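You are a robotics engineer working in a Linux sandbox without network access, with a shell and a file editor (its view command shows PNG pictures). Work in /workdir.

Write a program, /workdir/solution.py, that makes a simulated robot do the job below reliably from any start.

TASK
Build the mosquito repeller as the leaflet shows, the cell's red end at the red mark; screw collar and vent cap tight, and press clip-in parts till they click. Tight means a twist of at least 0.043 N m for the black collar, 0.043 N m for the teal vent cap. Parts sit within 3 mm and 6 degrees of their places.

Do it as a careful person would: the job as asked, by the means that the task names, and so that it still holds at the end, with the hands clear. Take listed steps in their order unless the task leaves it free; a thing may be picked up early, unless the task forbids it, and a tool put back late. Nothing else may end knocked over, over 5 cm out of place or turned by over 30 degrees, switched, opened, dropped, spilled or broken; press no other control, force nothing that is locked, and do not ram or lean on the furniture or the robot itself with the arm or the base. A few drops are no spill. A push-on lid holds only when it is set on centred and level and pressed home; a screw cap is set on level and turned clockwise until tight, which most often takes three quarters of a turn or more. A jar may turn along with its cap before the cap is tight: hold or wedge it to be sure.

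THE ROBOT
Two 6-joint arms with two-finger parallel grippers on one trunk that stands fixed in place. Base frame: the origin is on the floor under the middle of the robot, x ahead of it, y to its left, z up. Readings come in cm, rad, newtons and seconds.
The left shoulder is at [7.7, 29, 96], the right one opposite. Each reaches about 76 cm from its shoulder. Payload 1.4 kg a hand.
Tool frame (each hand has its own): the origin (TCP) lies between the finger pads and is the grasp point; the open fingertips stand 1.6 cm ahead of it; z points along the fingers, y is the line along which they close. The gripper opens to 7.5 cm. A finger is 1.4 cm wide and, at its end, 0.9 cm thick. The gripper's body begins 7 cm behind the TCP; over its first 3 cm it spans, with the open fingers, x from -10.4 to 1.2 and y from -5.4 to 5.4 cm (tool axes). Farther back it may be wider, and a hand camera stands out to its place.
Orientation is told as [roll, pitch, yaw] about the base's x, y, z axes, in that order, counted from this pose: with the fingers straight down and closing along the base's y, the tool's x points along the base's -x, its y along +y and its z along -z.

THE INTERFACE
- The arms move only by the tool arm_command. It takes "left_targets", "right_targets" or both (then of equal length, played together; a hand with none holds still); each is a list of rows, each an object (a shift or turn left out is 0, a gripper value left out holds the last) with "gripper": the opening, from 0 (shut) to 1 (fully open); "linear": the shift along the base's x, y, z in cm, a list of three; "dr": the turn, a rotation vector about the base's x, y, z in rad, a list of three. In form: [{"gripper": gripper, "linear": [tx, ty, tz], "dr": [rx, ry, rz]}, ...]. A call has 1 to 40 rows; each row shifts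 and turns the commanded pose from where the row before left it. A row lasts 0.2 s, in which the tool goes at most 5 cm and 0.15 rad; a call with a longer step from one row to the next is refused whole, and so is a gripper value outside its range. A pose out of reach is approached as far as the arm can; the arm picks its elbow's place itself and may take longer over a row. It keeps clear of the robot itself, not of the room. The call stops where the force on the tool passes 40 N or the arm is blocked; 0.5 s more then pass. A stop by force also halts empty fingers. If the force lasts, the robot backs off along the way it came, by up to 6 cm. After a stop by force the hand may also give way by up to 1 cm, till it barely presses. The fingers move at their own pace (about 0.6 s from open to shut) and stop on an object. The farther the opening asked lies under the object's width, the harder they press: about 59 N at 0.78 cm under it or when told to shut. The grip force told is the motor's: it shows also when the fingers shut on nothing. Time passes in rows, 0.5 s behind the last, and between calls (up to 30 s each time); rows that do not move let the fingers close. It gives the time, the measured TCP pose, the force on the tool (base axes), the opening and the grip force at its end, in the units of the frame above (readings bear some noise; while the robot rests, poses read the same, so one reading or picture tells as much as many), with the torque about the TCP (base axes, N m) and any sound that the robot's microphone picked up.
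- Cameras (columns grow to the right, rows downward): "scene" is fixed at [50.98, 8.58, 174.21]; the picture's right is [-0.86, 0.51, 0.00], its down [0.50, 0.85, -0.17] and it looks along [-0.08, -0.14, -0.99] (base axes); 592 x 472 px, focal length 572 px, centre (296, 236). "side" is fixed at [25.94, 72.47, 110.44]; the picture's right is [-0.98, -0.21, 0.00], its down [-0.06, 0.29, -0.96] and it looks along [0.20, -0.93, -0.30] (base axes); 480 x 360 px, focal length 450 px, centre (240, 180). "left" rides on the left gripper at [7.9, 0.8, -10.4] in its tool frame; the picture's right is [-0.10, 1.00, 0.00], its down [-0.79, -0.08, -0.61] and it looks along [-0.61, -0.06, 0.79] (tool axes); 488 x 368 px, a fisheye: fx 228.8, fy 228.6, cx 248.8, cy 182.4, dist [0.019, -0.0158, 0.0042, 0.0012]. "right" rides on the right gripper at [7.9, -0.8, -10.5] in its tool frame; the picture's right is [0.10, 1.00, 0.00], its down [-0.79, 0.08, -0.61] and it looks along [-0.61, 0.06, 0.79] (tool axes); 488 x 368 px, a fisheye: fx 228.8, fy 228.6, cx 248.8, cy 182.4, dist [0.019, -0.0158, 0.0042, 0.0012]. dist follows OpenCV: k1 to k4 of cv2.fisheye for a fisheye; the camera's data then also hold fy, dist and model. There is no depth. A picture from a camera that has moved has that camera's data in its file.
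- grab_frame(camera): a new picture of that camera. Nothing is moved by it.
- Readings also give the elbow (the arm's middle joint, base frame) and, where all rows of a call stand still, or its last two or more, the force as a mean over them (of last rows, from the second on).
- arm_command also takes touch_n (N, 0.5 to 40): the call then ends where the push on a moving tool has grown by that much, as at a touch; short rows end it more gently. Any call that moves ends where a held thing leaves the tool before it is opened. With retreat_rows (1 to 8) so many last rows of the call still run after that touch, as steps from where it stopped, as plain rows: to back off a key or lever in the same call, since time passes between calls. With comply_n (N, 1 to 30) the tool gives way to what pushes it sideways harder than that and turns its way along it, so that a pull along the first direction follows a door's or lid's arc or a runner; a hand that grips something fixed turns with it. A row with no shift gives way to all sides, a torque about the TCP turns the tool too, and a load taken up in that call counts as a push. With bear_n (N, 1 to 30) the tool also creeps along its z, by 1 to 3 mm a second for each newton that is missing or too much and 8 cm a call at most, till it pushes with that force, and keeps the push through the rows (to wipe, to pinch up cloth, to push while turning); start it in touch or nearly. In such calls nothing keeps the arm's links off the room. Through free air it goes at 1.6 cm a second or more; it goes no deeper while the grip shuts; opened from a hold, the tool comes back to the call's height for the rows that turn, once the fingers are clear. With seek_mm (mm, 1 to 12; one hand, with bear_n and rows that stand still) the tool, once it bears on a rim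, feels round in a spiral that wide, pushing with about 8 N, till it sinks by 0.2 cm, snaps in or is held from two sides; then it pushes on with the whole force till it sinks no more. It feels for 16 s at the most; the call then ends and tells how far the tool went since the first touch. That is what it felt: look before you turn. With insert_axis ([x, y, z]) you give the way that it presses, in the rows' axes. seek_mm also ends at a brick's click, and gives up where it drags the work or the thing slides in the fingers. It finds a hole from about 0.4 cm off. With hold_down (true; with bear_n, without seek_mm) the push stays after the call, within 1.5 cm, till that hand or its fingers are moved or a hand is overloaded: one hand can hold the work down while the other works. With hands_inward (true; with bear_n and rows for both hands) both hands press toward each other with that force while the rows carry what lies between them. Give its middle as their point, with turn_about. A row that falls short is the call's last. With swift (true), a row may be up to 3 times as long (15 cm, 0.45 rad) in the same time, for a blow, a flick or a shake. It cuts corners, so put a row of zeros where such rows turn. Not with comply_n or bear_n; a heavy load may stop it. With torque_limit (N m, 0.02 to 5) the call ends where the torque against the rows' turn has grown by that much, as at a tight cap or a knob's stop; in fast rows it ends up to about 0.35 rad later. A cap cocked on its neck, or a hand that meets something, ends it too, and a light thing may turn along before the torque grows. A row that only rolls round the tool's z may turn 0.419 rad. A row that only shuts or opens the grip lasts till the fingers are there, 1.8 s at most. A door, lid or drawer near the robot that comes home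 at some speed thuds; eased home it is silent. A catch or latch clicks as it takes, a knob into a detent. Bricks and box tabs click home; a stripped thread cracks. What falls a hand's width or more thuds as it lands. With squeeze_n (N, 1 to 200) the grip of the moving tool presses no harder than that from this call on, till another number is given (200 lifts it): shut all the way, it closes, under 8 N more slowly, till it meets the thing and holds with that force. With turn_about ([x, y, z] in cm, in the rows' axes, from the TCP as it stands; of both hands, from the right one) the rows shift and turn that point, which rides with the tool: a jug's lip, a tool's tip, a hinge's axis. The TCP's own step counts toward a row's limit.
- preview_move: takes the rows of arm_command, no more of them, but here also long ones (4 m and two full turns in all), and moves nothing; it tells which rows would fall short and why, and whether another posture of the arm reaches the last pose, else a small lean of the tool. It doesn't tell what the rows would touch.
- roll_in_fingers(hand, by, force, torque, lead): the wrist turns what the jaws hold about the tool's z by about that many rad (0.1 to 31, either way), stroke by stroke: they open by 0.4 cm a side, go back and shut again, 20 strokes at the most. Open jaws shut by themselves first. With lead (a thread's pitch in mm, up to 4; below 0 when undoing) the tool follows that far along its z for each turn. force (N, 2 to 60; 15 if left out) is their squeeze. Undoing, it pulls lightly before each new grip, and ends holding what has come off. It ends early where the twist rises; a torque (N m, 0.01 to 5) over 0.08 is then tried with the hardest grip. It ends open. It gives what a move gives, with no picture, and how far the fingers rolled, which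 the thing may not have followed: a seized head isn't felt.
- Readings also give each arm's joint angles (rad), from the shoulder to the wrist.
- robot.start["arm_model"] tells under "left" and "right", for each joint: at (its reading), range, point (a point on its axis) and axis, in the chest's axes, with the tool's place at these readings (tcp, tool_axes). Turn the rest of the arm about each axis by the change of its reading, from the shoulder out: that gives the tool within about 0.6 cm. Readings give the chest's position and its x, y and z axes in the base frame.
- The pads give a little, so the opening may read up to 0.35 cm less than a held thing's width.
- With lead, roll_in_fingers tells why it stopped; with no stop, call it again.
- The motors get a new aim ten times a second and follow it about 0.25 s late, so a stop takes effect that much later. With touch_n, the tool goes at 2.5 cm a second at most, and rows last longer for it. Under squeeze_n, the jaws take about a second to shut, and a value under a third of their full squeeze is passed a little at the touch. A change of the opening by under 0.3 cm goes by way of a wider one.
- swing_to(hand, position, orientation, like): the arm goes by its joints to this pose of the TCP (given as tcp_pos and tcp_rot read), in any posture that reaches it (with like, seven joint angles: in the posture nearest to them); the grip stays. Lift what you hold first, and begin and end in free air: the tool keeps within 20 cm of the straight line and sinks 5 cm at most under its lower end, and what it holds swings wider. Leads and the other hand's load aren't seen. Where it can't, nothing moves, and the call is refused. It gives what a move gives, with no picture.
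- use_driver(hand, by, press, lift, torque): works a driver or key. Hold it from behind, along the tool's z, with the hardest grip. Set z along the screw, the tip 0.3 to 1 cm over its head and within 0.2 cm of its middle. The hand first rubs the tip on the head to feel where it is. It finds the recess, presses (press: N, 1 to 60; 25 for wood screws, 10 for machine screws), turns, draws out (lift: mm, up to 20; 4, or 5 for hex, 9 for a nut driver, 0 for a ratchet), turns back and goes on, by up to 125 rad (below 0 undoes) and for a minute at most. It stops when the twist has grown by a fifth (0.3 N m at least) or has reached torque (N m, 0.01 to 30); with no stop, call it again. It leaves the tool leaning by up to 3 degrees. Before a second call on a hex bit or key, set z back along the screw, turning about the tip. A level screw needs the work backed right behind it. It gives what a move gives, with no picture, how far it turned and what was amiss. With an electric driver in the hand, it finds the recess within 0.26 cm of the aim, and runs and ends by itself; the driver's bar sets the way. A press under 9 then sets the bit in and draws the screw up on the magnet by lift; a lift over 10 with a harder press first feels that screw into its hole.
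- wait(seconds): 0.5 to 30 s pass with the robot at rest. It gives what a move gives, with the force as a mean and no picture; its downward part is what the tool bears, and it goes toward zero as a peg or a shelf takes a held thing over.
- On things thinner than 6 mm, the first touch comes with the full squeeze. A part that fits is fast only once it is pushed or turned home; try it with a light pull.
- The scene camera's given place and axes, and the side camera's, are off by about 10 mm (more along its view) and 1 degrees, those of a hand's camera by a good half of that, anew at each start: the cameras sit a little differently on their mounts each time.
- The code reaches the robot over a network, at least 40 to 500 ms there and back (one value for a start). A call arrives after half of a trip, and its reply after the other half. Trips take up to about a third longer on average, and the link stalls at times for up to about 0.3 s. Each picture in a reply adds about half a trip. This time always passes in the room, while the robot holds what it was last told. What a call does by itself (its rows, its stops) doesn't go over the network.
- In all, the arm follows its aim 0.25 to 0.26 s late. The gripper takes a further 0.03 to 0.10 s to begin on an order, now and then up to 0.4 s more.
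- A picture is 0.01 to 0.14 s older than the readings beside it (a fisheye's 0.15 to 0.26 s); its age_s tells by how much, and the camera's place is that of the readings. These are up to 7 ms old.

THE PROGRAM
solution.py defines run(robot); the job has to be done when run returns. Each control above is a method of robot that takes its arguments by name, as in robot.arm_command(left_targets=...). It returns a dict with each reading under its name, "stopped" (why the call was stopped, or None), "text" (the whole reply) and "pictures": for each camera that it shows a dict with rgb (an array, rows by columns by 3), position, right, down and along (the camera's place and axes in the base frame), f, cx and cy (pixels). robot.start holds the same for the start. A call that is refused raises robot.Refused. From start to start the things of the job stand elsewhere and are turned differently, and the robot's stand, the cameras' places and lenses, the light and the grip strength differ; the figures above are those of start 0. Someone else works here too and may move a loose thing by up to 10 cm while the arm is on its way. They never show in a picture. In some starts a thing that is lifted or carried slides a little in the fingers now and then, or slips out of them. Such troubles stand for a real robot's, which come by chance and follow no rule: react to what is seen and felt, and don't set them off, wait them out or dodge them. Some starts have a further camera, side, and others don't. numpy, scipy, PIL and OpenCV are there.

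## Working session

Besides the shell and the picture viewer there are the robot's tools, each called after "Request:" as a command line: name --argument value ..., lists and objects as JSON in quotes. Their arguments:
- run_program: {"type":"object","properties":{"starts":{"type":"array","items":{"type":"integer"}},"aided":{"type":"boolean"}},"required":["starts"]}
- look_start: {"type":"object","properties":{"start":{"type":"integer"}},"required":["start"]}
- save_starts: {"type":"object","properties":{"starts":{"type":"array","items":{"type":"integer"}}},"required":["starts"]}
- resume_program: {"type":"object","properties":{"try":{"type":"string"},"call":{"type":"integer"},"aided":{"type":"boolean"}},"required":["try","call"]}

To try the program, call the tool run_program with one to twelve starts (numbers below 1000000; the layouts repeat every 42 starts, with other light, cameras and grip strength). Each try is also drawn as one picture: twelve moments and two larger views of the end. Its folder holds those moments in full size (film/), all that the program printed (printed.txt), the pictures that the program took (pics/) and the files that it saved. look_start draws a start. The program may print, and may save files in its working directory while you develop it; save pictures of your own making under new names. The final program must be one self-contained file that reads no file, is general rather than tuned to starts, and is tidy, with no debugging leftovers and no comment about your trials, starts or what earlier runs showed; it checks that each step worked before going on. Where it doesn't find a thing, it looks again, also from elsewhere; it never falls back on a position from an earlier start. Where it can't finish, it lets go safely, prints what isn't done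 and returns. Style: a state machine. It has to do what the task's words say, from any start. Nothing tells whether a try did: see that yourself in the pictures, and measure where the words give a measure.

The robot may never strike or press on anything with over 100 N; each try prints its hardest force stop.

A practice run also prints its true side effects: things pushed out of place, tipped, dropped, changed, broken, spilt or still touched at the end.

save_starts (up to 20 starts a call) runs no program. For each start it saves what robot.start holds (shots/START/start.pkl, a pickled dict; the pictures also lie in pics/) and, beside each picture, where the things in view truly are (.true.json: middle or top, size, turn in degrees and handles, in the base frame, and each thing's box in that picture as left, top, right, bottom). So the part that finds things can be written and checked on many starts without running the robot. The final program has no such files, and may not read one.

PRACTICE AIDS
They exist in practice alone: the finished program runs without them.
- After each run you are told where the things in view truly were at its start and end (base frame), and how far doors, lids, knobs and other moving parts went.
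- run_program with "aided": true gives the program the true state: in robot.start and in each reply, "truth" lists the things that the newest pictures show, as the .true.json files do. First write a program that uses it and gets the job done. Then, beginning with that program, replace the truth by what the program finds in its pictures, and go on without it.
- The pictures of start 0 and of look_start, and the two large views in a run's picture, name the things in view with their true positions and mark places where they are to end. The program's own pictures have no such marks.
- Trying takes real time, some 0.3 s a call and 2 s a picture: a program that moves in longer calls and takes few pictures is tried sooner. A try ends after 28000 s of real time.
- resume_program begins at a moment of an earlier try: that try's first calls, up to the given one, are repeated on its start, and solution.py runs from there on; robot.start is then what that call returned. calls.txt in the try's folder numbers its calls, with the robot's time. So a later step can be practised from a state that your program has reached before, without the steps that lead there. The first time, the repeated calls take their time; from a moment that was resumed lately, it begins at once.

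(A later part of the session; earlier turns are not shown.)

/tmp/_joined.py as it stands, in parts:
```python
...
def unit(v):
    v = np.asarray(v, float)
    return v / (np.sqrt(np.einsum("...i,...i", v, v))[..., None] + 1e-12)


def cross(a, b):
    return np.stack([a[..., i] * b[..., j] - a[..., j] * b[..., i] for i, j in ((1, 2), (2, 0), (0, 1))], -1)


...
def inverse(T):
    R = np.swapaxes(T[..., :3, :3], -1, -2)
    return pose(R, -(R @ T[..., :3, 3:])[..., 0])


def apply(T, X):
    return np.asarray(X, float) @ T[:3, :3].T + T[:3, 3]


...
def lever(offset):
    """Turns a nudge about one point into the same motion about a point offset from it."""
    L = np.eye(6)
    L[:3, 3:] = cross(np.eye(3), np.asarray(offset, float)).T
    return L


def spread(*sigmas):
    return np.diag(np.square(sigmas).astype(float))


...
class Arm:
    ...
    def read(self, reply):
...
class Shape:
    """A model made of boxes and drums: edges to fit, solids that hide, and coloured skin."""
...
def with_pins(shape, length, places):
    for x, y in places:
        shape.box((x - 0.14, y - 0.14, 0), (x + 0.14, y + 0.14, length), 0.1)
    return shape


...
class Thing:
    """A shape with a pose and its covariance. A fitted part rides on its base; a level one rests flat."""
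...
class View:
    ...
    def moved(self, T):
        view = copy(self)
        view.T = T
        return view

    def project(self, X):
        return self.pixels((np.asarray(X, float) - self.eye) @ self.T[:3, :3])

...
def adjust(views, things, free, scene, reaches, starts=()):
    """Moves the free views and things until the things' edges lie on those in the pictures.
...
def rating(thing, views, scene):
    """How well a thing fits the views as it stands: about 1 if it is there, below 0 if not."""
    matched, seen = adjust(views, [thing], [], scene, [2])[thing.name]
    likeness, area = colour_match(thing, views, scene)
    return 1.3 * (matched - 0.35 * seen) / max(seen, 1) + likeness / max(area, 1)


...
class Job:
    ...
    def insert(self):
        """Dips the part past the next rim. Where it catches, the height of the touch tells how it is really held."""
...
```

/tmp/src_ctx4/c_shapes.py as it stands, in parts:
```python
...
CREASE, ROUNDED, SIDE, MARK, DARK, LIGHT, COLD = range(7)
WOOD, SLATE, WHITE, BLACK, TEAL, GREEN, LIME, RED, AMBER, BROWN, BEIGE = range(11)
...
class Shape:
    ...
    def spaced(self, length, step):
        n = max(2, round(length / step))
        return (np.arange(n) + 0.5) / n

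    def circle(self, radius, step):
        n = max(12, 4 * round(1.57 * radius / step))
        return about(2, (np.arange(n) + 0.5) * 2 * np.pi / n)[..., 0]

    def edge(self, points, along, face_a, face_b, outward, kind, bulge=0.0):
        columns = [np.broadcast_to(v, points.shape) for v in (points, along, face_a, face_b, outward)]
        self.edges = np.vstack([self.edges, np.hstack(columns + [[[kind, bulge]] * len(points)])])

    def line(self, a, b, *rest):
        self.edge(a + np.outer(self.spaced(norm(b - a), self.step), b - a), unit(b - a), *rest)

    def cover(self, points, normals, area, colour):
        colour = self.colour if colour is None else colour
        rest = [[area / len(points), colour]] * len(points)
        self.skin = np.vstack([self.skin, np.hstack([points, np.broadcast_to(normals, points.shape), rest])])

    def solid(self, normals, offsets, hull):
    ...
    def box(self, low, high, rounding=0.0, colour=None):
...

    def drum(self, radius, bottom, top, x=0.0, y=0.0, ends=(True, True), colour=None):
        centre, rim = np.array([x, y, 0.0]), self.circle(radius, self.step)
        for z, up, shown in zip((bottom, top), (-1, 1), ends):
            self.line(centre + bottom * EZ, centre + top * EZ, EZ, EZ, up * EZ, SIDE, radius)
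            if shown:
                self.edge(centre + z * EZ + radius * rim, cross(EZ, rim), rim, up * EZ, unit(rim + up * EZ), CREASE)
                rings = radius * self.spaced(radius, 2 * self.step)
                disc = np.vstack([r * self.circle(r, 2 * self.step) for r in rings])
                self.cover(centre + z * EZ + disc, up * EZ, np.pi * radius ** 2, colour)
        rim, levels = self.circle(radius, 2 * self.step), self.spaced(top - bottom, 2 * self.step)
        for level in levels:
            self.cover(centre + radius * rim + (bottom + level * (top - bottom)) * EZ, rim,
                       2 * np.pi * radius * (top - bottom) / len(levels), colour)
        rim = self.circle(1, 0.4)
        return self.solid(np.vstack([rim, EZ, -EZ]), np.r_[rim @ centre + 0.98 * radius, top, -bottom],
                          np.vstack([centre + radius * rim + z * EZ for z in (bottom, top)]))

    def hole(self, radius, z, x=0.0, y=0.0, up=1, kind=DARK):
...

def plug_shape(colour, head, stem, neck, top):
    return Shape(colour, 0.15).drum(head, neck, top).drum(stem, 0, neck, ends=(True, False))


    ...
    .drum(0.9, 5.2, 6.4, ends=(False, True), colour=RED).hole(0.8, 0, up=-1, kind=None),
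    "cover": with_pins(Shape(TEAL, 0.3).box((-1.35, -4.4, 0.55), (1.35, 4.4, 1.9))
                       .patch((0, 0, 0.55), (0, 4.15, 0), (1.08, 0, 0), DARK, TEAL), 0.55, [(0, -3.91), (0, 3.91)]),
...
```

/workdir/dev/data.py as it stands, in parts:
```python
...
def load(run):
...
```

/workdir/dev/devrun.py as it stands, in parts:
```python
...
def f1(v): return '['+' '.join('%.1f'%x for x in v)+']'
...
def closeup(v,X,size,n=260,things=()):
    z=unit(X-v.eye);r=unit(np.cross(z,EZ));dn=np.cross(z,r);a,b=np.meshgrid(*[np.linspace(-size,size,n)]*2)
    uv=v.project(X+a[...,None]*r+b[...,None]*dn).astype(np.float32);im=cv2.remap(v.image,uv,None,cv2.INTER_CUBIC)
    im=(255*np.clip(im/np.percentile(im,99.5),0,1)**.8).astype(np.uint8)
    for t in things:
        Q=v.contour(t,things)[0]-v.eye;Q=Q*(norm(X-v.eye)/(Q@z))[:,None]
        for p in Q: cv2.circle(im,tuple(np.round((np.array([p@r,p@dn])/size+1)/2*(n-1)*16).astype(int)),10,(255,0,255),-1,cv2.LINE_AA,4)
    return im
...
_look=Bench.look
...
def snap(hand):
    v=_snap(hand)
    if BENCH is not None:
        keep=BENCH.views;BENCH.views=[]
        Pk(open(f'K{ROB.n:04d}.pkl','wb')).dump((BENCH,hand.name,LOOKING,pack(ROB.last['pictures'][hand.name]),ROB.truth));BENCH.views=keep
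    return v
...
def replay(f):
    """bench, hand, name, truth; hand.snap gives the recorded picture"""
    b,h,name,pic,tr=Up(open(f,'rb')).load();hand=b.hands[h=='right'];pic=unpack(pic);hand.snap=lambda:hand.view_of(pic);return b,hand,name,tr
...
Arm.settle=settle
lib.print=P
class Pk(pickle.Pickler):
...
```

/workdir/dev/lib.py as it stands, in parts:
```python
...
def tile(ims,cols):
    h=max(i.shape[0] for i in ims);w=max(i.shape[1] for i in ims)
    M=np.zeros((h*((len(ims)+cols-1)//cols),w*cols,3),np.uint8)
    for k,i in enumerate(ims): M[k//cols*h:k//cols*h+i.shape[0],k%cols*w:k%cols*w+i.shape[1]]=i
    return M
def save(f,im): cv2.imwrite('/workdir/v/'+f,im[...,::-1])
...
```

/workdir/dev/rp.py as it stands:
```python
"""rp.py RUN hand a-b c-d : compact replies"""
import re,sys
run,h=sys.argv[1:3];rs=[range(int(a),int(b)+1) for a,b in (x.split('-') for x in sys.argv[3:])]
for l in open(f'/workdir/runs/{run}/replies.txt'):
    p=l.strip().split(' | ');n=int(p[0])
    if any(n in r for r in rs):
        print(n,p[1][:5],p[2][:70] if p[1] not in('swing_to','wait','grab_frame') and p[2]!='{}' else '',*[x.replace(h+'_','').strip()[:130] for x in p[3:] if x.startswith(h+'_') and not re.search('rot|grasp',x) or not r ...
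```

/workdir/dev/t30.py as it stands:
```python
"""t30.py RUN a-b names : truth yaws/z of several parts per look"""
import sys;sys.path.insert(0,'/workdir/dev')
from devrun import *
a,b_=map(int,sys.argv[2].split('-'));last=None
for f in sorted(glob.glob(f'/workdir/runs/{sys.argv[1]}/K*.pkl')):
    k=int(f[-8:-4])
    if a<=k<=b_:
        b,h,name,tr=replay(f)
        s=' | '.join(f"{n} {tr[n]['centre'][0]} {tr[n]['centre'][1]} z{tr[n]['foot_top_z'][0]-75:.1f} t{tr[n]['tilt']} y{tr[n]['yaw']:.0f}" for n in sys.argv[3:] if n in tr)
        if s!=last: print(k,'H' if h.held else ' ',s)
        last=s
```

```bash
cd /workdir; export OMP_NUM_THREADS=1; for r in 9 36 19 25; do grep -A14 "PICK.*collar.*final" runs/023_start$r/log.txt | grep -E "SCREW|CHECK|twists|seen|!!" | cut -c1-150; done; python3 dev/t30.py 023_start9 721-790 foot refill collar;python3 dev/t30.py 023_start36 584-650 foot refill collar; python3 dev/t30.py 023_start19 525-600 foot refill collar; python3 dev/rp.py 023_start9 left 1425-1460 | cut -c1-150; grep "^145[45] " runs/023_start9/replies.txt | cut -c1-900
```

```text
SCREW #726 [0.3 0.5 5.9] r0.7/0.8 -3.58 -0.00 z6.9-9.1 t1 y91
  twists 0.05 0.06 0.06 0.10 0.06 0.06 0.07 0.02 0.10 0.05 0.04 0.10 0.11 0.24 0.22 0.10 0.08 0.19 0.22 0.10 0.12 0.22 0.22
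CHECK #787 -3.58 0.04 z6.3-8.5 t0 y89
  seen collar 1.18 err 0.17 [-0.3 -0.2 1.3 0.7 -0.3 0.1]
CHECK #894 0.46 -3.22 z2.3-3.2 t90 y0
  seen wick -0.13 err 0.16 [-1.4 0.1 -0.4 0.3 1.9 -0.0]
SCREW #589 [-0.1 0.6 11.0] r0.4/0.8 -3.62 0.08 z7.4-9.7 t1 y-94
  twists 0.07 0.08 0.06 0.07 0.08 0.06 0.06 0.05 0.07 0.06 0.08 0.07 0.05 0.12 0.27 0.15 0.22 0.23
CHECK #635 -3.51 -0.07 z6.3-8.5 t0 y145
  seen collar 1.05 err 0.06 [0.3 0.1 0.1 -0.9 -0.2 0.1]
CHECK #716 -3.62 0.02 z2.4-10.9 t0 y-98
  seen wick 1.21 err 0.08 [0.0 -0.3 -0.7 -0.4 -0.0 -0.0]
SCREW #530 [-0.4 -0.1 5.8] r0.6/0.8 -3.54 -0.02 z6.9-9.1 t0 y-91
  twists 0.09 0.06 0.05 0.09 0.09 0.04 0.07 0.14 0.09 0.08 0.07 0.13 0.11 0.20 0.12 0.15 0.14 0.20
CHECK #574 -2.61 0.30 z6.3-9.1 t12 y-90
  seen collar -0.06 err 0.11 [0.2 0.0 0.8 0.7 0.4 -0.0]
SCREW #578 [-3.0 -0.1 16.5] r0.6/0.0 -2.61 0.30 z6.2-9.1 t13 y-90
   !! stopped in row 2 (left hand): the held thing left the tool
   !! stopped (left hand): the held thing left the tool
SCREW #814 [0.8 0.0 11.6] r0.8/0.8 -3.63 -0.07 z7.5-9.8 t1 y165
  twists 0.11 -0.01 0.07 0.04 0.08 0.06 0.06 0.05 0.04 0.06 0.08 0.06 0.03 0.10 0.19 0.20 0.21 0.18
CHECK #859 -3.63 -0.07 z6.3-8.5 t0 y85
  seen collar 0.94 err 0.15 [0.4 0.6 1.1 0.2 0.6 -0.0]
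726 H foot 37.1 27.6 z0.0 t0 y157 | refill 40.4 26.2 z2.0 t1 y157 | collar 40.4 26.2 z6.9 t1 y-112
789   foot 37.0 27.5 z0.0 t0 y154 | refill 40.2 25.9 z2.0 t0 y152 | collar 40.2 25.9 z6.3 t0 y-117
589 H foot 34.5 18.7 z0.0 t0 y85 | refill 34.1 15.1 z2.0 t0 y85 | collar 34.1 15.1 z7.4 t1 y-9
637   foot 34.4 18.6 z0.0 t0 y84 | refill 34.1 15.1 z2.0 t0 y84 | collar 34.1 15.1 z6.3 t0 y-131
530 H foot 33.2 14.6 z0.0 t0 y-133 | refill 35.6 17.2 z2.0 t0 y-133 | collar 35.6 17.2 z6.9 t0 y136
576   foot 33.2 14.6 z0.0 t0 y-133 | refill 35.5 16.8 z2.0 t12 y-133 | collar 35.2 16.3 z6.3 t12 y137
586   foot 33.2 14.6 z0.0 t0 y-133 | refill 35.5 16.9 z2.0 t10 y-133 | collar 35.3 16.4 z6.3 t10 y138
596   foot 33.2 14.6 z0.0 t0 y-133 | refill 35.7 17.2 z2.0 t0 y-133 | collar 35.7 17.2 z6.3 t0 y140
1425 arm_c {'squeeze_n': np.float64(4.46609027621828)} tcp_pos: [40.28, 25.96, 87.36] ft_force: [-0.4, -0.3, 0.2] mean force: [0.09, 0.28, 0.09] ft_to
1426 arm_c  tcp_pos: [40.32, 25.99, 87.24] ft_force: [6.0, -1.9, -1.1] ft_torque: [-0.02, 0.01, 0.06] gripper_width: 4.93
1427 arm_c  tcp_pos: [40.42, 26.1, 87.01] ft_force: [4.2, -2.5, -1.6] ft_torque: [0.05, -0.01, 0.04] gripper_width: 4.93
1428 arm_c  tcp_pos: [40.42, 26.09, 87.0] ft_force: [2.1, -1.0, -0.3] ft_torque: [0.01, 0.0, -0.1] gripper_width: 4.93
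1429 arm_c  tcp_pos: [40.42, 26.11, 87.0] ft_force: [0.0, -0.7, -1.4] mean force: [0.92, -0.47, -0.07] ft_torque: [0.02, 0.0, -0.06] gripper_width: 5.
1430 arm_c  tcp_pos: [40.48, 25.76, 87.25] ft_force: [1.4, 1.0, 0.5] ft_torque: [-0.03, 0.02, -0.09] gripper_width: 5.72
1431 arm_c  tcp_pos: [40.3, 25.88, 86.59] ft_force: [1.3, 0.2, -1.4] ft_torque: [-0.01, -0.02, -0.02] gripper_width: 5.72
1432 arm_c  tcp_pos: [40.47, 25.91, 87.07] ft_force: [0.0, 0.4, 0.5] ft_torque: [-0.01, -0.02, -0.01] gripper_width: 5.72
1433 arm_c {'squeeze_n': np.float64(4.46609027621828)} tcp_pos: [40.42, 25.9, 87.07] ft_force: [-0.5, -1.0, 0.2] mean force: [-0.63, -0.22, 0.11] ft_t
1434 arm_c  tcp_pos: [40.3, 25.75, 87.17] ft_force: [-5.2, -0.3, 0.4] ft_torque: [-0.11, -0.03, 0.11] gripper_width: 4.78
1435 arm_c  tcp_pos: [40.17, 25.79, 87.24] ft_force: [-2.3, -0.3, 0.6] ft_torque: [-0.02, 0.07, 0.08] gripper_width: 4.78
1436 arm_c  tcp_pos: [40.19, 25.98, 87.12] ft_force: [4.7, -0.3, 1.0] ft_torque: [0.02, 0.1, 0.05] gripper_width: 4.78
1437 arm_c  tcp_pos: [40.29, 26.2, 86.87] ft_force: [4.5, -1.9, 1.5] ft_torque: [0.08, 0.03, 0.08] gripper_width: 4.78
1438 arm_c  tcp_pos: [40.29, 26.23, 86.86] ft_force: [-0.3, -0.8, -0.2] ft_torque: [0.01, -0.03, 0.03] gripper_width: 4.78
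1439 arm_c  tcp_pos: [40.29, 26.23, 86.87] ft_force: [-0.5, 0.1, -0.9] mean force: [0.01, -0.08, -0.41] ft_torque: [0.02, 0.01, -0.03] gripper_width: 
1440 arm_c  tcp_pos: [40.36, 25.76, 86.85] ft_force: [1.9, 0.4, 0.5] ft_torque: [-0.02, 0.03, -0.04] gripper_width: 5.76
1441 arm_c  tcp_pos: [40.3, 25.77, 86.5] ft_force: [-1.5, -0.2, -0.5] ft_torque: [-0.01, -0.03, -0.08] gripper_width: 5.76
1442 arm_c  tcp_pos: [40.37, 25.85, 86.72] ft_force: [-1.4, 0.8, -0.9] ft_torque: [0.0, -0.03, 0.0] gripper_width: 5.76
1443 arm_c {'squeeze_n': np.float64(4.46609027621828)} tcp_pos: [40.34, 25.89, 86.72] ft_force: [-1.0, -0.9, -0.1] mean force: [-0.83, 0.19, -0.13] ft
1444 arm_c  tcp_pos: [40.35, 25.77, 86.89] ft_force: [-4.9, 0.8, 0.0] ft_torque: [-0.07, 0.0, 0.07] gripper_width: 4.96
1445 arm_c  tcp_pos: [40.34, 25.78, 86.96] ft_force: [-4.3, 1.2, 0.0] ft_torque: [0.02, -0.04, 0.06] gripper_width: 4.96
1446 arm_c  tcp_pos: [40.22, 25.86, 86.91] ft_force: [5.4, -1.6, 0.6] ft_torque: [0.04, 0.04, 0.12] gripper_width: 4.96
1447 arm_c  tcp_pos: [40.11, 26.14, 86.76] ft_force: [4.8, -2.0, -0.4] ft_torque: [0.03, -0.02, 0.13] gripper_width: 4.97
1448 arm_c  tcp_pos: [40.07, 26.09, 86.76] ft_force: [0.6, 0.5, -0.3] ft_torque: [0.01, 0.07, -0.08] gripper_width: 4.97
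1449 arm_c  tcp_pos: [40.08, 26.14, 86.76] ft_force: [-2.4, 0.5, -0.9] mean force: [-1.3, 0.28, -0.65] ft_torque: [-0.02, -0.02, -0.02] gripper_width:
1450 arm_c  tcp_pos: [40.47, 25.75, 86.79] ft_force: [2.7, 1.1, 0.2] ft_torque: [0.0, 0.08, -0.05] gripper_width: 5.74
1451 arm_c  tcp_pos: [40.42, 25.82, 86.67] ft_force: [-1.0, -0.5, -1.3] ft_torque: [0.0, -0.03, -0.01] gripper_width: 5.74
1452 arm_c {'squeeze_n': np.float64(4.46609027621828)} tcp_pos: [40.4, 25.77, 86.67] ft_force: [0.1, -1.0, 0.4] mean force: [-0.96, 0.18, -0.45] ft_to
1453 arm_c  tcp_pos: [39.76, 25.54, 86.86] ft_force: [-6.9, 0.0, 0.9] ft_torque: [-0.06, -0.03, 0.19] gripper_width: 4.54
1454 arm_c  tcp_pos: [39.56, 25.86, 86.91] ft_force: [3.6, 0.1, 0.9] ft_torque: [0.02, -0.09, -0.05] gripper_width: 4.4 stopped in row 5 (left hand): 
1455 swing  tcp_pos: [39.52, 25.83, 86.92] ft_force: [-0.8, -0.1, -0.1] ft_torque: [-0.01, -0.06, 0.04] gripper_width: 4.45
1456 arm_c  tcp_pos: [39.51, 25.83, 86.92] ft_force: [-1.7, -0.5, 0.0] ft_torque: [0.01, -0.03, -0.03] gripper_width: 4.45
1457 arm_c  tcp_pos: [39.51, 25.82, 86.92] ft_force: [-0.5, -0.3, 0.9] mean force: [0.06, -0.21, 0.08] ft_torque: [0.02, 0.02, 0.02] gripper_width: 7.
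1458 arm_c  tcp_pos: [39.53, 25.84, 89.93] ft_force: [1.2, -0.8, -0.7] ft_torque: [0.03, -0.03, 0.03] gripper_width: 7.26
1459 wait  tcp_pos: [39.54, 25.84, 89.93] ft_force: [1.5, 0.2, -1.4] mean force: [1.21, 0.08, -0.46] ft_torque: [0.02, 0.0, 0.01] gripper_width: 7.26
1460 grab_  taken
1454 | arm_command | {} | clock: 2861.7 | left_tcp_pos: [39.56, 25.86, 86.91] | left_tcp_rot: [0.058, 0.075, 0.567] | left_ft_force: [3.6, 0.1, 0.9] | left_ft_torque: [0.02, -0.09, -0.05] | left_gripper_width: 4.4 | left_grasp_force: 8.7 | right_tcp_pos: [28.62, -43.91, 96.81] | right_tcp_rot: [0.002, -0.005, -0.552] | right_ft_force: [0.5, 0.0, -0.5] | right_ft_torque: [0.01, 0.0, 0.03] | right_gripper_width: 4.98 | right_grasp_force: 0.1 | left joints allow a turn about the tool's z of: [2.793, -1.396] | stopped in row 5 (left hand): the held thing left the tool; the commanded pose is now the measured one
1455 | swing_to | {'hand': 'left', 'position': [39.56280942661425, 25.86542173454598, 86.9081576231854], 'like': [0.049, 0.545, 0.0, 1.592, 1.098, 1.574, 0.614], 'orientation': [0.05747464402555813, 0.07521798779705668, 0.5667257908972078]} | clock: 2862.5 | left_tcp_pos: [39.52, 25.83, 86.92] | left_tcp_rot: [0.061, 0.077, 0.575] | left_ft_force: [-0.8, -0.1, -0.1] | left_ft_torque: [-0.01, -0.06, 0.04] | left_gripper_width: 4.45 | left_grasp_force: 6.6 | right_tcp_pos: [28.62, -43.91, 96.81] | right_tcp_rot: [0.002, -0.005, -0.55] | right_ft_force: [-0.2, -0.6, -0.4] | right_ft_torque: [0.01, -0.02, 0.03] | right_gripper_width: 4.98 | right_grasp_force: 0.1
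```

```bash
cd /workdir; export OMP_NUM_THREADS=1; cat > dev/t31.py <<'E'
"""true home positions relative to the foot, averaged over runs"""
import sys;sys.path.insert(0,'/workdir/dev')
from devrun import *
import re
rows={}
for run in sorted(glob.glob('/workdir/runs/0[12]*')):
    name=None
    if not os.path.exists(run+'/log.txt'): continue
    for l in open(run+'/log.txt'):
        m=re.match(r'PICK #\d+ (\w+)',l)
        if m: name=m[1]
        m=re.match(r'CHECK #\d+ .*?(-?\d+\.\d\d) (-?\d+\.\d\d) z(\S+) t(\d+) y(\S+)',l)
        if m and name: rows.setdefault(name,[]).append(f'{m[1]},{m[2]},z{m[3][:3]},y{m[5]}')
for k,v in rows.items(): print(k,' | '.join(v))
E
python3 dev/t31.py; grep -h "grab_frame.*heard" runs/023*/replies.txt | head -3 | cut -c1-200; grep -ho "heard[^|]*" runs/0*/replies.txt | sort | uniq -c; for r in 9 25 36 19; do grep -E "heard.*snap" runs/023_start$r/replies.txt | sed -E 's/^([0-9]+).*(left|right)_ft_force: (\[[^]]*\]) \| (left|right)_mean force: (\[[^]]*\]).*/\1 \5/' | cut -c1-40 | tr '\n' ';'; echo; done
```

```text
cell 2.25,-0.08,z1.1,y0 | 2.21,-0.01,z1.1,y0 | 2.19,0.05,z1.1,y0 | 2.20,0.09,z1.3,y0 | 2.19,0.12,z1.3,y0 | 2.08,-0.16,z1.3,y1 | 2.19,0.12,z1.5,y0 | 2.20,0.14,z1.3,y0 | 2.12,-0.07,z1.1,y0 | 2.23,-0.09,z1.3,y-1 | 2.28,-0.11,z1.3,y0 | 2.21,-0.01,z1.3,y0 | 2.25,0.08,z1.1,y0
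cover 2.20,0.09,z1.9,y-180 | 2.25,-0.08,z1.9,y1 | 2.20,0.09,z1.9,y-179 | 2.19,-0.01,z1.9,y0 | 2.22,0.01,z1.9,y179 | 2.21,0.02,z1.9,y-180 | 2.20,0.09,z1.9,y-180 | 2.10,0.08,z1.9,y-179 | 2.15,0.05,z1.9,y-180
lens 5.75,2.01,z1.8,y89 | 5.84,1.98,z1.8,y-48 | 5.74,2.11,z1.8,y98 | 5.80,1.99,z1.8,y74 | 5.79,1.92,z1.8,y-62 | 5.49,2.00,z1.8,y6 | 5.61,2.07,z1.8,y-33 | 5.80,2.00,z1.8,y-59 | 5.74,2.11,z1.8,y169 | 5.77,2.02,z1.8,y47
button 5.86,-2.05,z1.8,y-153 | 5.80,-2.00,z1.8,y33 | 5.80,-1.97,z1.8,y-84 | 5.82,-1.91,z1.7,y-108 | 5.79,-2.02,z1.8,y122 | 5.77,-1.98,z1.9,y-81 | 5.64,-2.04,z1.7,y-78 | 5.79,-1.90,z1.8,y152 | 5.84,-1.98,z1.8,y-130
refill -3.58,0.00,z2.0,y0 | -3.60,-0.11,z2.0,y-1 | -3.54,-0.02,z2.0,y0 | -3.62,-0.17,z2.0,y0 | -3.62,0.08,z2.0,y0 | -3.58,-0.00,z2.0,y0
holder -3.58,0.00,z6.8,y-102 | -3.61,-0.01,z6.8,y-5 | -3.54,-0.02,z6.8,y114 | -3.62,-0.17,z6.8,y140 | -3.62,0.08,z6.8,y-139 | -3.58,-0.00,z6.8,y113
collar -3.55,0.09,z6.9,y110 | -3.61,-0.01,z6.8,y145 | -2.61,0.30,z6.3,y-90 | -2.75,0.31,z6.3,y-89 | -3.61,0.06,z6.3,y-87 | -3.63,-0.07,z6.3,y85 | -3.51,-0.07,z6.3,y145 | -3.58,0.04,z6.3,y89
wick -3.58,0.00,z2.4,y92 | -4.15,0.44,z8.2,y83 | -3.60,0.20,z2.4,y73 | -3.62,0.02,z2.4,y-98 | 0.46,-3.22,z2.3,y0 | -3.49,0.08,z2.4,y55
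shell -3.68,0.04,z2.7,y0 | -3.61,0.05,z2.7,y0 | -3.61,0.06,z2.4,y-180 | -3.62,0.02,z2.4,y0 | -3.58,0.04,z2.4,y0
ring -3.58,0.00,z9.1,y-179 | -3.61,0.05,z9.1,y0 | -3.61,-0.08,z8.8,y177 | -3.62,0.02,z8.8,y-180 | -9.23,4.47,z0.0,y117 | -3.01,3.75,z2.4,y68 | -3.67,-0.01,z8.8,y176 | -3.67,-0.01,z8.8,y177
cap -3.55,0.03,z9.3,y8 | -3.54,-0.08,z9.3,y9 | -3.61,-0.06,z9.3,y9 | -3.56,-0.01,z9.3,y11
      6 heard: pop
      1 heard: pop 
      1 heard: pop, pop
     44 heard: snap
      9 heard: snap 
      2 heard: snap, pop
      2 heard: thud 
191 | arm_command | {} | clock: 374.8 | ;291 [0.23, -0.06, -0.09];505 [-0.26, 0.25, -0.03];634 [0.1, -0.03, -0.01];1100 [0.08, -0.15, -0.02];1231 | arm_command | {} | clock: 2425.4 ;1386 [0.1, 0.05, 0.18];
306 [0.27, -0.21, -0.12];498 [0.14, -0.12, -0.33];634 [0.15, -0.16, -0.1];724 | arm_command | {} | clock: 1613.3 |;
200 [0.51, -0.02, -0.12];216 [0.44, 0.23, -0.14];249 [-0.06, 0.06, -0.06];349 [-0.17, 0.17, -0.43];399 [-0.13, -0.06, 0.08];512 [0.04, -0.16, -0.19];775 [-0.35, 0.31, 0.11];843 [0.09, 0.4, 0.12];1084 | arm_command | {} | clock: 2075.5 ;1150 | arm_command | {} | clock: 2200.8 ;
240 [-0.78, -1.72, 4.8];282 [-0.39, -0.35, 5.68];325 [-0.73, 0.49, 0.02];440 | arm_command | {} | clock: 992.5 | ;757 [0.14, -0.09, 0.16];
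```

```bash
cd /workdir; export OMP_NUM_THREADS=1; cat > dev/t32.py <<'E'
"""collect in-hand pictures with truth -> dev/inhand.pkl"""
import sys;sys.path.insert(0,'/workdir/dev')
from devrun import *
import devrun as D
out=[]
for f in sorted(glob.glob('/workdir/runs/02[3-9]*/K*.pkl')+glob.glob('/workdir/runs/0[3-9]*/K*.pkl')):
    try: b,h,name,tr=replay(f)
    except Exception as e: continue
    if not h.held or h.held.name not in tr or 'foot' not in tr: continue
    n=h.held.name;taken=h.taken;own=h.snap().moved(h.mount)
    try: v=D._look(b,h,name)
    except Trouble: continue
    if name is None: continue
    foot=b.things['foot'];t=tr[n]
    c=np.array(t['centre'])-tr['foot']['centre']+foot.middle
    own.image=own.image.astype(np.float16);own.maps={};own.cov=own.sensitivity=None
    out.append(dict(f=f.split('runs/')[1][:-4],name=n,own=own,taken=taken,held=h.held.T,tool=v.T@inverse(h.mount),c=c,tilt=t['tilt'],yaw=t['yaw'],width=h.width))
pickle.dump(out,open('/workdir/dev/inhand.pkl','wb'))
import collections;print.__call__ if 0 else 0
sys.stdout.write(str(collections.Counter(o['name'] for o in out)))
E
sed -i 's/^lib.print=P$/lib.print=P;LOG=sys.stdout/' dev/devrun.py; time python3 dev/t32.py; ls -la dev/inhand.pkl
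```

```text
Counter({'button': 95, 'ring': 88, 'cell': 77, 'lens': 64, 'cover': 57, 'wick': 34, 'collar': 32, 'refill': 20, 'shell': 20, 'holder': 15, 'cap': 4})-rw-r--r-- 1 agent agent 636665802 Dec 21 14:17 dev/inhand.pkl
real	6m50.562s
user	6m37.646s
sys	0m6.991s
```

```bash
cd /workdir; export OMP_NUM_THREADS=1; cat > /tmp/crop.py <<'E'
import sys;sys.path.insert(0,'/workdir/dev')
from devrun import *
out=pickle.load(open('/workdir/dev/inhand.pkl','rb'));by={}
for o in out:
    v=o['own'];uv=v.project(apply(o['held'],SHAPES[o['name']].corners));a=np.maximum(uv.min(0).astype(int)-30,0);b=uv.max(0).astype(int)+30
    v.image=v.image[a[1]:b[1],a[0]:b[0]].astype(np.float32).copy();v.free=v.free[a[1]:b[1],a[0]:b[0]].copy();v.free[[0,-1]]=0;v.free[:,[0,-1]]=0;v.centre=v.centre-a
pickle.dump(out,open('/workdir/dev/inhand.pkl','wb'))
E
python3 /tmp/crop.py; ls -la dev/inhand.pkl; cat > dev/t33.py <<'E'
import sys;sys.path.insert(0,'/workdir/dev')
from devrun import *
A=pickle.load(open('/workdir/dev/inhand.pkl','rb'))
def fit(o,sh,ray_s,tilt_s,reach=FINE):
    own,T=o['own'],o['held'];ray=unit(apply(T,sh.middle)-own.eye);cov=spread(0.01,0.04,0.01,0.002,tilt_s,0.002)
    for d,s in((np.cross(ray,EY),0.1),(ray,ray_s)): cov[:3,:3]+=s*s*np.outer(d,d)
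    piv=lever(T[:3,3]-apply(T,sh.middle));t=Thing(o['name'],T,piv@cov@piv.T,shape=sh);adjust([own],[t],[t],[],reach);t.rating=rating(t,[own],[]);return t
if __name__=='__main__':
  S=[o for o in A if o['name']=='cover' and o['tilt']<3][::2]
  for w,l,r in [(1.35,4.4,0),(1.33,4.4,0),(1.35,4.4,.05),(1.35,4.4,.1),(1.35,4.4,.15),(1.35,4.4,.2),(1.35,4.4,.3)]:
    sh=with_pins(Shape(TEAL, 0.3).box((-w, -l, 0.55), (w, l, 1.9),r), 0.55, [(0, -3.91), (0, 3.91)]);E=[]
    for o in S:
        t=fit(o,sh,.5,.007);x=unit(o['tool'][:3,0]*[1,1,0]);e=apply(o['tool']@t.T,sh.middle)-o['c'];E.append([e@x*10,e@np.cross(x,EZ)*10,e[2]*10,t.rating])
    print(w,l,r,f1(np.mean(E,0)),f1(np.std(E,0)),np.mean(E,0)[3])
  ims=[]
  for o in S[::5][:6]: t=Thing('cover',o['held']);ims+=[closeup(o['own'].moved(o['tool']@o['own'].T),apply(o['tool'],t.middle),4.2,320)]
  save('a.png',tile(ims,3))
E
python3 dev/t33.py
```

```text
-rw-r--r-- 1 agent agent 87372344 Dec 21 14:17 dev/inhand.pkl
1.35 4.4 0 [-1.1 -0.2 -2.4 1.1] [0.5 0.6 0.3 0.1] 1.1118753254555431
1.33 4.4 0 [-0.7 -0.1 -1.6 1.1] [0.5 0.7 0.3 0.1] 1.1234197940248445
1.35 4.4 0.05 [-0.8 -0.2 -1.8 1.2] [0.5 0.6 0.3 0.1] 1.15757854758752
1.35 4.4 0.1 [-0.5 -0.2 -1.3 1.2] [0.5 0.6 0.3 0.1] 1.1716157303488137
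1.35 4.4 0.15 [-0.2 -0.2 -0.8 1.2] [0.5 0.6 0.3 0.1] 1.1820347000770386
1.35 4.4 0.2 [0.0 -0.2 -0.2 1.2] [0.5 0.6 0.3 0.1] 1.187060342583956
1.35 4.4 0.3 [0.6 -0.2 0.8 1.2] [0.4 0.6 0.3 0.1] 1.1862015446356777
```

View /workdir/v/a.png

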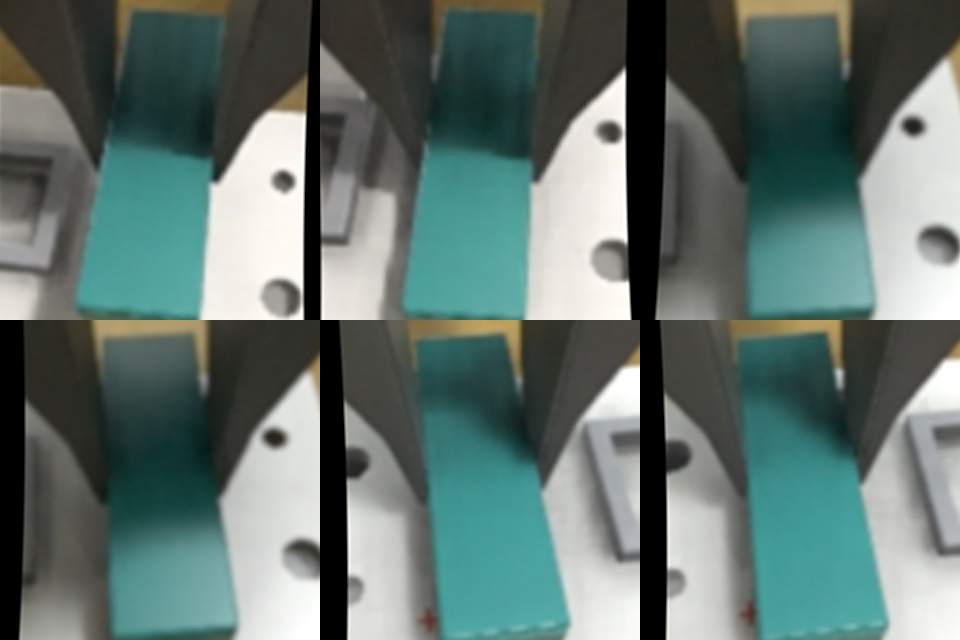

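```bash
cd /workdir; export OMP_NUM_THREADS=1; cat > dev/t34.py <<'E'
from t33 import *
def stats(name,sh,ray=.5,tilt=.007,maxt=3,step=2):
    S=[o for o in A if o['name']==name and abs(o['tilt']-(90 if name=='cell' else 0))<maxt];S=S[::1+len(S)//25];E=[]
    for o in S:
        t=fit(o,sh,ray,tilt);x=unit(o['tool'][:3,0]*[1,1,0]);W=o['tool']@t.T;e=apply(W,sh.middle)-o['c']
        up=W[:3,2];sw=np.degrees(np.arcsin(up@x if name!='cell' else up[2]*np.sign(up@x)))
        E.append([e@x*10,e@np.cross(x,EZ)*10,e[2]*10,sw,t.rating*10])
    return f'n{len(S)} {f1(np.median(E,0))} {f1(np.std(E,0))}'
if __name__=='__main__':
  for n in PARTS:
    if n!='foot':
        print(n,'depth',stats(n,SHAPES[n]),'tilt',stats(n,SHAPES[n],.01,.1))
E
cd dev; python3 t34.py
```

```text
shell depth n18 [0.5 0.0 0.4 -0.4 9.3] [0.7 0.6 0.7 0.9 0.7] tilt n18 [0.6 0.0 0.4 -0.4 9.3] [0.7 0.6 0.7 0.9 0.7]
cap depth n4 [0.8 0.7 0.3 -0.2 10.4] [0.7 0.1 0.3 0.3 0.1] tilt n4 [0.8 0.7 0.3 0.0 10.3] [0.6 0.1 0.2 0.3 0.2]
cover depth n19 [-1.3 -0.4 -2.3 0.3 11.3] [0.6 0.7 0.4 0.3 0.5] tilt n19 [-1.2 -0.4 -2.0 0.1 11.3] [0.6 0.7 0.4 0.4 0.6]
refill depth n20 [-0.2 -0.2 -0.2 0.2 7.3] [0.7 0.6 0.9 0.7 1.2] tilt n20 [-0.2 -0.1 -0.3 0.0 7.4] [0.6 0.5 0.5 0.9 1.2]
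cell depth n25 [0.1 0.4 -0.2 0.3 8.6] [1.3 0.5 1.4 0.8 1.2] tilt n25 [0.1 0.4 -0.6 -0.0 8.5] [1.0 0.5 1.1 1.3 1.2]
ring depth n22 [0.7 -0.3 0.9 -0.6 7.9] [13.3 4.1 1.3 0.6 0.8] tilt n22 [1.1 -0.2 2.3 -0.6 7.4] [13.4 4.1 1.8 1.3 1.2]
collar depth n16 [0.3 0.6 0.5 -0.3 9.3] [0.6 0.3 0.6 0.5 0.8] tilt n16 [-0.5 0.5 -0.6 -1.2 8.7] [0.6 0.3 0.5 1.1 0.6]
button depth n13 [-2.1 0.2 -4.3 0.5 9.5] [1.6 0.7 1.5 1.5 0.8] tilt n13 [-0.8 0.1 -1.3 4.3 10.2] [1.0 0.5 1.1 1.0 1.1]
lens depth n12 [-1.6 0.1 -2.7 -0.2 8.1] [2.6 0.6 3.2 4.6 1.5] tilt n12 [0.0 0.1 -0.2 1.3 8.9] [1.0 0.6 1.1 5.9 1.3]
holder depth n15 [0.0 0.5 0.4 0.2 10.7] [0.6 0.5 1.0 0.4 1.5] tilt n15 [0.1 0.5 0.3 1.9 10.8] [0.5 0.5 0.6 2.3 1.3]
wick depth n15 [-0.7 -0.2 -1.5 -0.1 10.0] [1.6 0.7 1.5 0.7 1.2] tilt n15 [-0.4 0.1 -1.0 0.0 10.1] [1.0 0.6 1.1 0.8 1.3]
```

```bash
cd /workdir/dev; export OMP_NUM_THREADS=1; cat > t35.py <<'E'
from t33 import *
ims=[]
for n in ('button','lens'):
    S=[o for o in A if o['name']==n and o['tilt']<3];seen=set()
    for o in S:
        r=o['f'].split('/')[0]
        if r in seen: continue
        seen.add(r);t=fit(o,SHAPES[n],.01,.007);v=o['own'].moved(o['tool']@o['own'].T);w=Thing(n,o['tool']@t.T)
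        ims+=[closeup(v,w.middle,1.3,240),closeup(v,w.middle,1.3,240,[w])]
save('a.png',tile(ims[:16],4))
E
python3 t35.py
```

```text
(no output)
```

View /workdir/v/a.png

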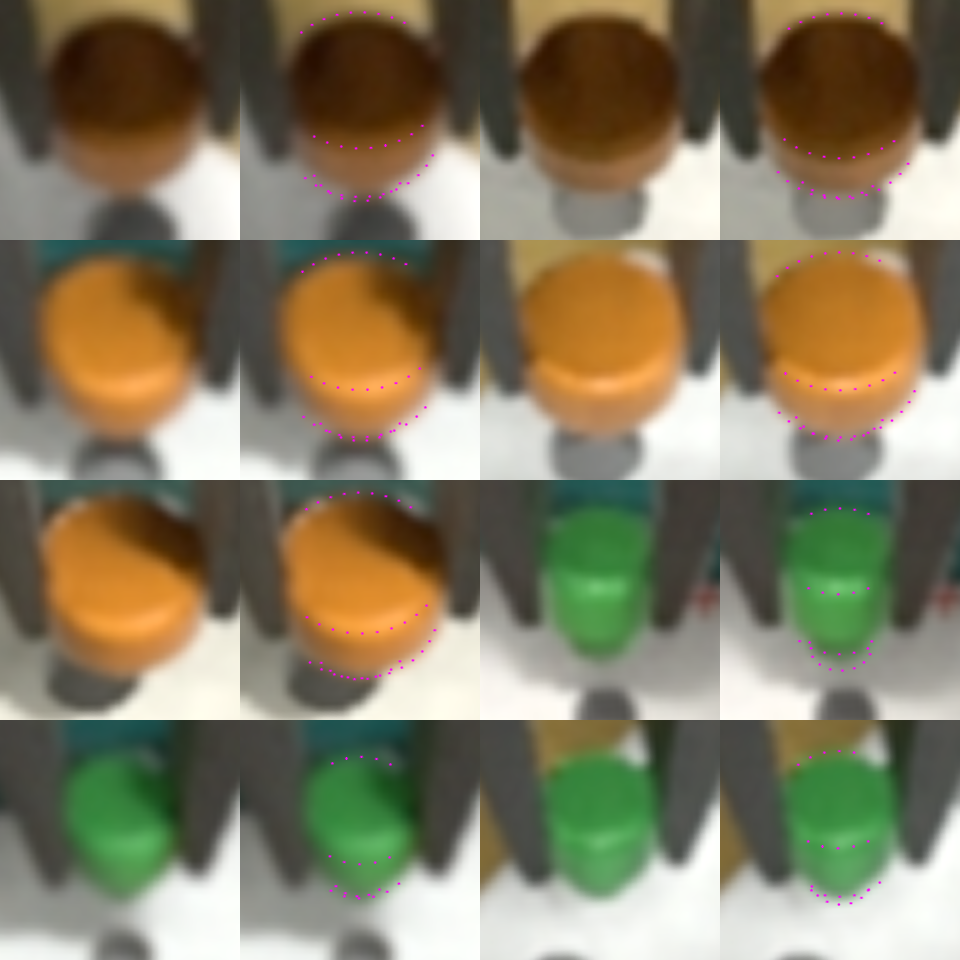

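```bash
cd /workdir; export OMP_NUM_THREADS=1; python3 - <<'E'
import re
f='src/c_shapes.py';s=open(f).read()
s=s.replace('''    def drum(self, radius, bottom, top, x=0.0, y=0.0, ends=(True, True), colour=None):
        centre, rim = np.array([x, y, 0.0]), self.circle(radius, self.step)
        for z, up, shown in zip((bottom, top), (-1, 1), ends):
            self.line(centre + bottom * EZ, centre + top * EZ, EZ, EZ, up * EZ, SIDE, radius)
            if shown:
                self.edge(centre + z * EZ + radius * rim, cross(EZ, rim), rim, up * EZ, unit(rim + up * EZ), CREASE)
                rings = radius * self.spaced(radius, 2 * self.step)
                disc = np.vstack([r * self.circle(r, 2 * self.step) for r in rings])
                self.cover(centre + z * EZ + disc, up * EZ, np.pi * radius ** 2, colour)
        rim, levels = self.circle(radius, 2 * self.step), self.spaced(top - bottom, 2 * self.step)
        for level in levels:
            self.cover(centre + radius * rim + (bottom + level * (top - bottom)) * EZ, rim,
                       2 * np.pi * radius * (top - bottom) / len(levels), colour)
        rim = self.circle(1, 0.4)
        return self.solid(np.vstack([rim, EZ, -EZ]), np.r_[rim @ centre + 0.98 * radius, top, -bottom],
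                          np.vstack([centre + radius * rim + z * EZ for z in (bottom, top)]))
''','''    def drum(self, radius, bottom, top, rounding=0.0, ends=(True, True), colour=None):
        rim = self.circle(radius, self.step)
        for z, up, shown in zip((bottom, top), (-1, 1), ends):
            self.line((bottom + rounding) * EZ, (top - rounding * ends[1]) * EZ, EZ, EZ, up * EZ, SIDE, radius)
            if shown:
                self.edge((z - up * rounding) * EZ + (radius - rounding) * rim, cross(EZ, rim), rim, up * EZ,
                          unit(rim + up * EZ), ROUNDED if rounding else CREASE, rounding)
                rings = radius * self.spaced(radius, 2 * self.step)
                disc = np.vstack([r * self.circle(r, 2 * self.step) for r in rings])
                self.cover(z * EZ + disc, up * EZ, np.pi * radius ** 2, colour)
        rim, levels = self.circle(radius, 2 * self.step), self.spaced(top - bottom, 2 * self.step)
        for level in levels:
            self.cover(radius * rim + (bottom + level * (top - bottom)) * EZ, rim,
                       2 * np.pi * radius * (top - bottom) / len(levels), colour)
        rim = self.circle(1, 0.4)
        return self.solid(np.vstack([rim, EZ, -EZ]), np.r_[[0.98 * radius] * len(rim), top, -bottom] - 0.35 * rounding,
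                          np.vstack([radius * rim + z * EZ for z in (bottom, top)]))
''')
s=s.replace('''def plug_shape(colour, head, stem, neck, top):
    return Shape(colour, 0.15).drum(head, neck, top).drum(stem, 0, neck, ends=(True, False))''','''def plug_shape(colour, head, stem, neck, top, rounding=0.0):
    return Shape(colour, 0.15).drum(head, neck, top, rounding).drum(stem, 0, neck, rounding, ends=(True, False))''')
s=s.replace("box((-1.35, -4.4, 0.55), (1.35, 4.4, 1.9))","box((-1.35, -4.4, 0.55), (1.35, 4.4, 1.9), 0.2)")
open(f,'w').write(s)
E
grep -n "drum(" src/*.py | grep -v "def " | cut -c1-150; cd dev; cat > t36.py <<'E'
from t33 import *
def st(name,sh,lo,hi,ray,tilt):
    S=[o for o in A if o['name']==name and lo<=o['tilt']<=hi];S=S[::1+len(S)//20];E=[]
    for o in S:
        t=fit(o,sh,ray,tilt);x=unit(o['tool'][:3,0]*[1,1,0]);W=o['tool']@t.T;e=apply(W,sh.middle)-o['c']
        E.append([e@x*10,e[2]*10,np.degrees(np.arcsin(W[:3,2]@x)),t.rating*10])
    return f'{f1(np.median(E,0))}{f1(np.std(E,0))}'
for n,col,head,stem in (('button',AMBER,.87,.56),('lens',LIME,.62,.35)):
  for r,rs,cr in ((0,0,0),(.1,0,0),(.1,.1,0),(.15,.1,0),(.2,.1,0),(.15,.1,1),(.2,.1,1),(.2,.2,1)):
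    sh=Shape(col,.15).drum(head,.62,1.6,r).drum(stem,0,.62,rs,ends=(True,False))
    if cr:
        rim=sh.circle(head,.15);sh.edge((1.6-.3*r)*EZ+(head-.3*r)*rim,np.cross(EZ,rim),rim,rim,rim,MARK)
    print(n,r,rs,cr,'depth',st(n,sh,0,2,.5,.007),'t0',st(n,sh,0,2,.01,.1),'t9',st(n,sh,5,10,.01,.1))
E
python3 t36.py
```

```text
src/c_shapes.py:144:    return Shape(colour, 0.15).drum(head, neck, top, rounding).drum(stem, 0, neck, rounding, ends=(True, False))
src/c_shapes.py:163:    "cell": Shape(GREEN, 0.25).drum(0.9, 0, 5.2, ends=(True, False))
src/c_shapes.py:164:    .drum(0.9, 5.2, 6.4, ends=(False, True), colour=RED).hole(0.8, 0, up=-1, kind=None),
src/c_shapes.py:169:    "refill": Shape(AMBER, 0.25).box((-1.8, -1.5, 0), (1.8, 1.5, 4.26), 0.46).drum(0.9, 4.2, 5.4).hole(0.567, 5.4)
src/c_shapes.py:172:    "collar": Shape(BLACK, 0.2).drum(1.29, 0, 2.2).hole(0.48, 2.2, kind=MARK).hole(1.0, 0, up=-1, kind=MARK),
src/c_shapes.py:173:    "wick": Shape(BEIGE, 0.3).drum(0.35, 0, 8.5),
src/c_shapes.py:174:    "shell": Shape(WHITE, 0.3).box((-2.8, -2.5, 0), (2.8, 2.5, 6.83), 0.12).drum(1.98, 6.8, 7.4)
src/c_shapes.py:177:    "ring": with_pins(Shape(BROWN, 0.2).drum(1.42, 0.42, 2.2).hole(0.53, 2.2).hole(0.53, 0.42, up=-1)
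src/c_shapes.py:180:    "cap": Shape(TEAL, 0.25).drum(2.44, 0, 2.4).hole(0.64, 2.4, kind=MARK).hole(2.05, 0, up=-1),
src/j_bench.py:41:                things.append(Thing("area", pose(t=(*place[:2], TABLE)), shape=Shape(WOOD, 9).drum(13, 0, height)))
button 0 0 0 depth [-2.7 -5.4 0.6 9.7][1.7 1.4 1.5 0.9] t0 [-0.9 -1.3 3.8 9.7][1.1 1.1 1.0 1.3] t9 [-0.8 -0.9 -0.4 9.5][1.2 1.7 2.0 1.3]
button 0.1 0 0 depth [-1.8 -2.0 0.6 11.0][1.4 1.2 1.5 0.7] t0 [-0.7 -1.2 2.6 11.2][1.0 1.1 1.4 0.8] t9 [-1.0 -0.9 0.2 10.9][1.2 1.6 2.4 0.8]
button 0.1 0.1 0 depth [-1.6 -1.7 0.5 11.3][1.3 1.2 1.5 0.6] t0 [-0.6 -1.3 0.2 11.1][1.0 1.1 1.3 0.7] t9 [-0.9 -0.9 -2.2 10.9][1.2 1.6 2.3 0.7]
button 0.15 0.1 0 depth [-0.6 0.1 0.5 11.0][1.3 1.2 1.5 0.6] t0 [-0.6 -1.3 0.3 10.6][1.0 1.1 1.2 0.8] t9 [-0.9 -0.9 -2.7 10.5][1.2 1.7 2.4 0.9]
button 0.2 0.1 0 depth [0.5 2.2 0.6 10.7][1.2 1.1 1.5 0.7] t0 [-0.6 -1.3 1.1 10.2][1.0 1.1 1.2 0.9] t9 [-0.9 -0.9 -1.9 9.2][1.1 1.7 2.7 1.0]
button 0.15 0.1 1 depth [0.3 0.8 0.5 9.6][1.4 1.3 1.5 0.9] t0 [-0.6 -1.3 3.4 9.9][1.0 1.1 2.1 1.0] t9 [-0.9 -0.9 -0.3 10.1][1.2 1.7 1.7 0.9]
button 0.2 0.1 1 depth [1.3 2.7 0.6 9.1][1.3 1.2 1.5 0.9] t0 [-0.6 -1.4 3.6 9.4][1.0 1.1 1.8 0.9] t9 [-0.8 -0.9 -0.1 8.8][1.2 1.7 1.8 1.1]
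button 0.2 0.2 1 depth [1.3 2.9 0.6 9.3][1.1 1.0 1.5 1.0] t0 [-0.5 -1.4 3.1 8.9][1.0 1.1 2.8 0.7] t9 [-0.7 -1.0 -0.8 8.7][1.0 1.7 0.9 0.8]
lens 0 0 0 depth [-2.0 -3.5 -0.1 7.9][2.5 3.2 4.6 1.4] t0 [0.1 -0.1 4.3 8.7][1.0 1.1 5.0 1.1] t9 [-0.4 0.4 -4.0 9.1][1.2 1.6 3.7 3.2]
lens 0.1 0 0 depth [0.1 -0.1 -0.2 8.7][2.2 3.2 4.7 1.4] t0 [0.1 -0.1 4.7 9.7][0.8 1.2 6.6 1.4] t9 [-0.4 0.4 -4.6 9.1][1.1 1.6 4.5 3.3]
lens 0.1 0.1 0 depth [0.4 0.3 -0.3 9.1][2.7 3.9 4.7 1.3] t0 [0.2 -0.0 2.5 9.5][0.8 1.1 7.0 1.2] t9 [-0.3 0.3 -6.3 9.3][1.0 1.6 4.2 3.2]
lens 0.15 0.1 0 depth [1.8 2.3 -0.3 8.8][2.3 3.5 4.7 1.3] t0 [0.2 -0.0 2.2 8.9][0.8 1.1 6.9 0.9] t9 [-0.3 0.2 -7.1 9.1][1.0 1.6 4.7 2.9]
lens 0.2 0.1 0 depth [2.9 4.1 -0.3 8.5][2.0 3.1 4.7 1.4] t0 [0.1 -0.0 2.0 8.5][0.9 1.1 6.7 1.0] t9 [-0.2 0.1 -6.9 8.1][1.0 1.6 4.9 2.4]
lens 0.15 0.1 1 depth [1.6 2.3 -0.3 7.5][2.4 3.4 4.6 1.2] t0 [0.2 -0.0 0.1 8.0][0.9 1.2 4.9 1.8] t9 [-0.2 0.2 -5.0 7.6][1.0 1.6 3.2 2.8]
lens 0.2 0.1 1 depth [2.7 4.0 -0.4 7.5][2.2 3.1 4.7 1.4] t0 [0.1 -0.1 0.8 7.4][0.9 1.2 4.9 1.6] t9 [-0.1 0.1 -4.9 6.8][1.0 1.6 3.1 2.6]
lens 0.2 0.2 1 depth [2.8 4.4 -0.3 7.3][2.1 3.2 4.7 1.2] t0 [0.2 -0.1 -1.6 7.3][0.9 1.2 4.7 1.7] t9 [0.0 -0.0 -6.0 6.7][0.9 1.7 2.5 2.5]
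```

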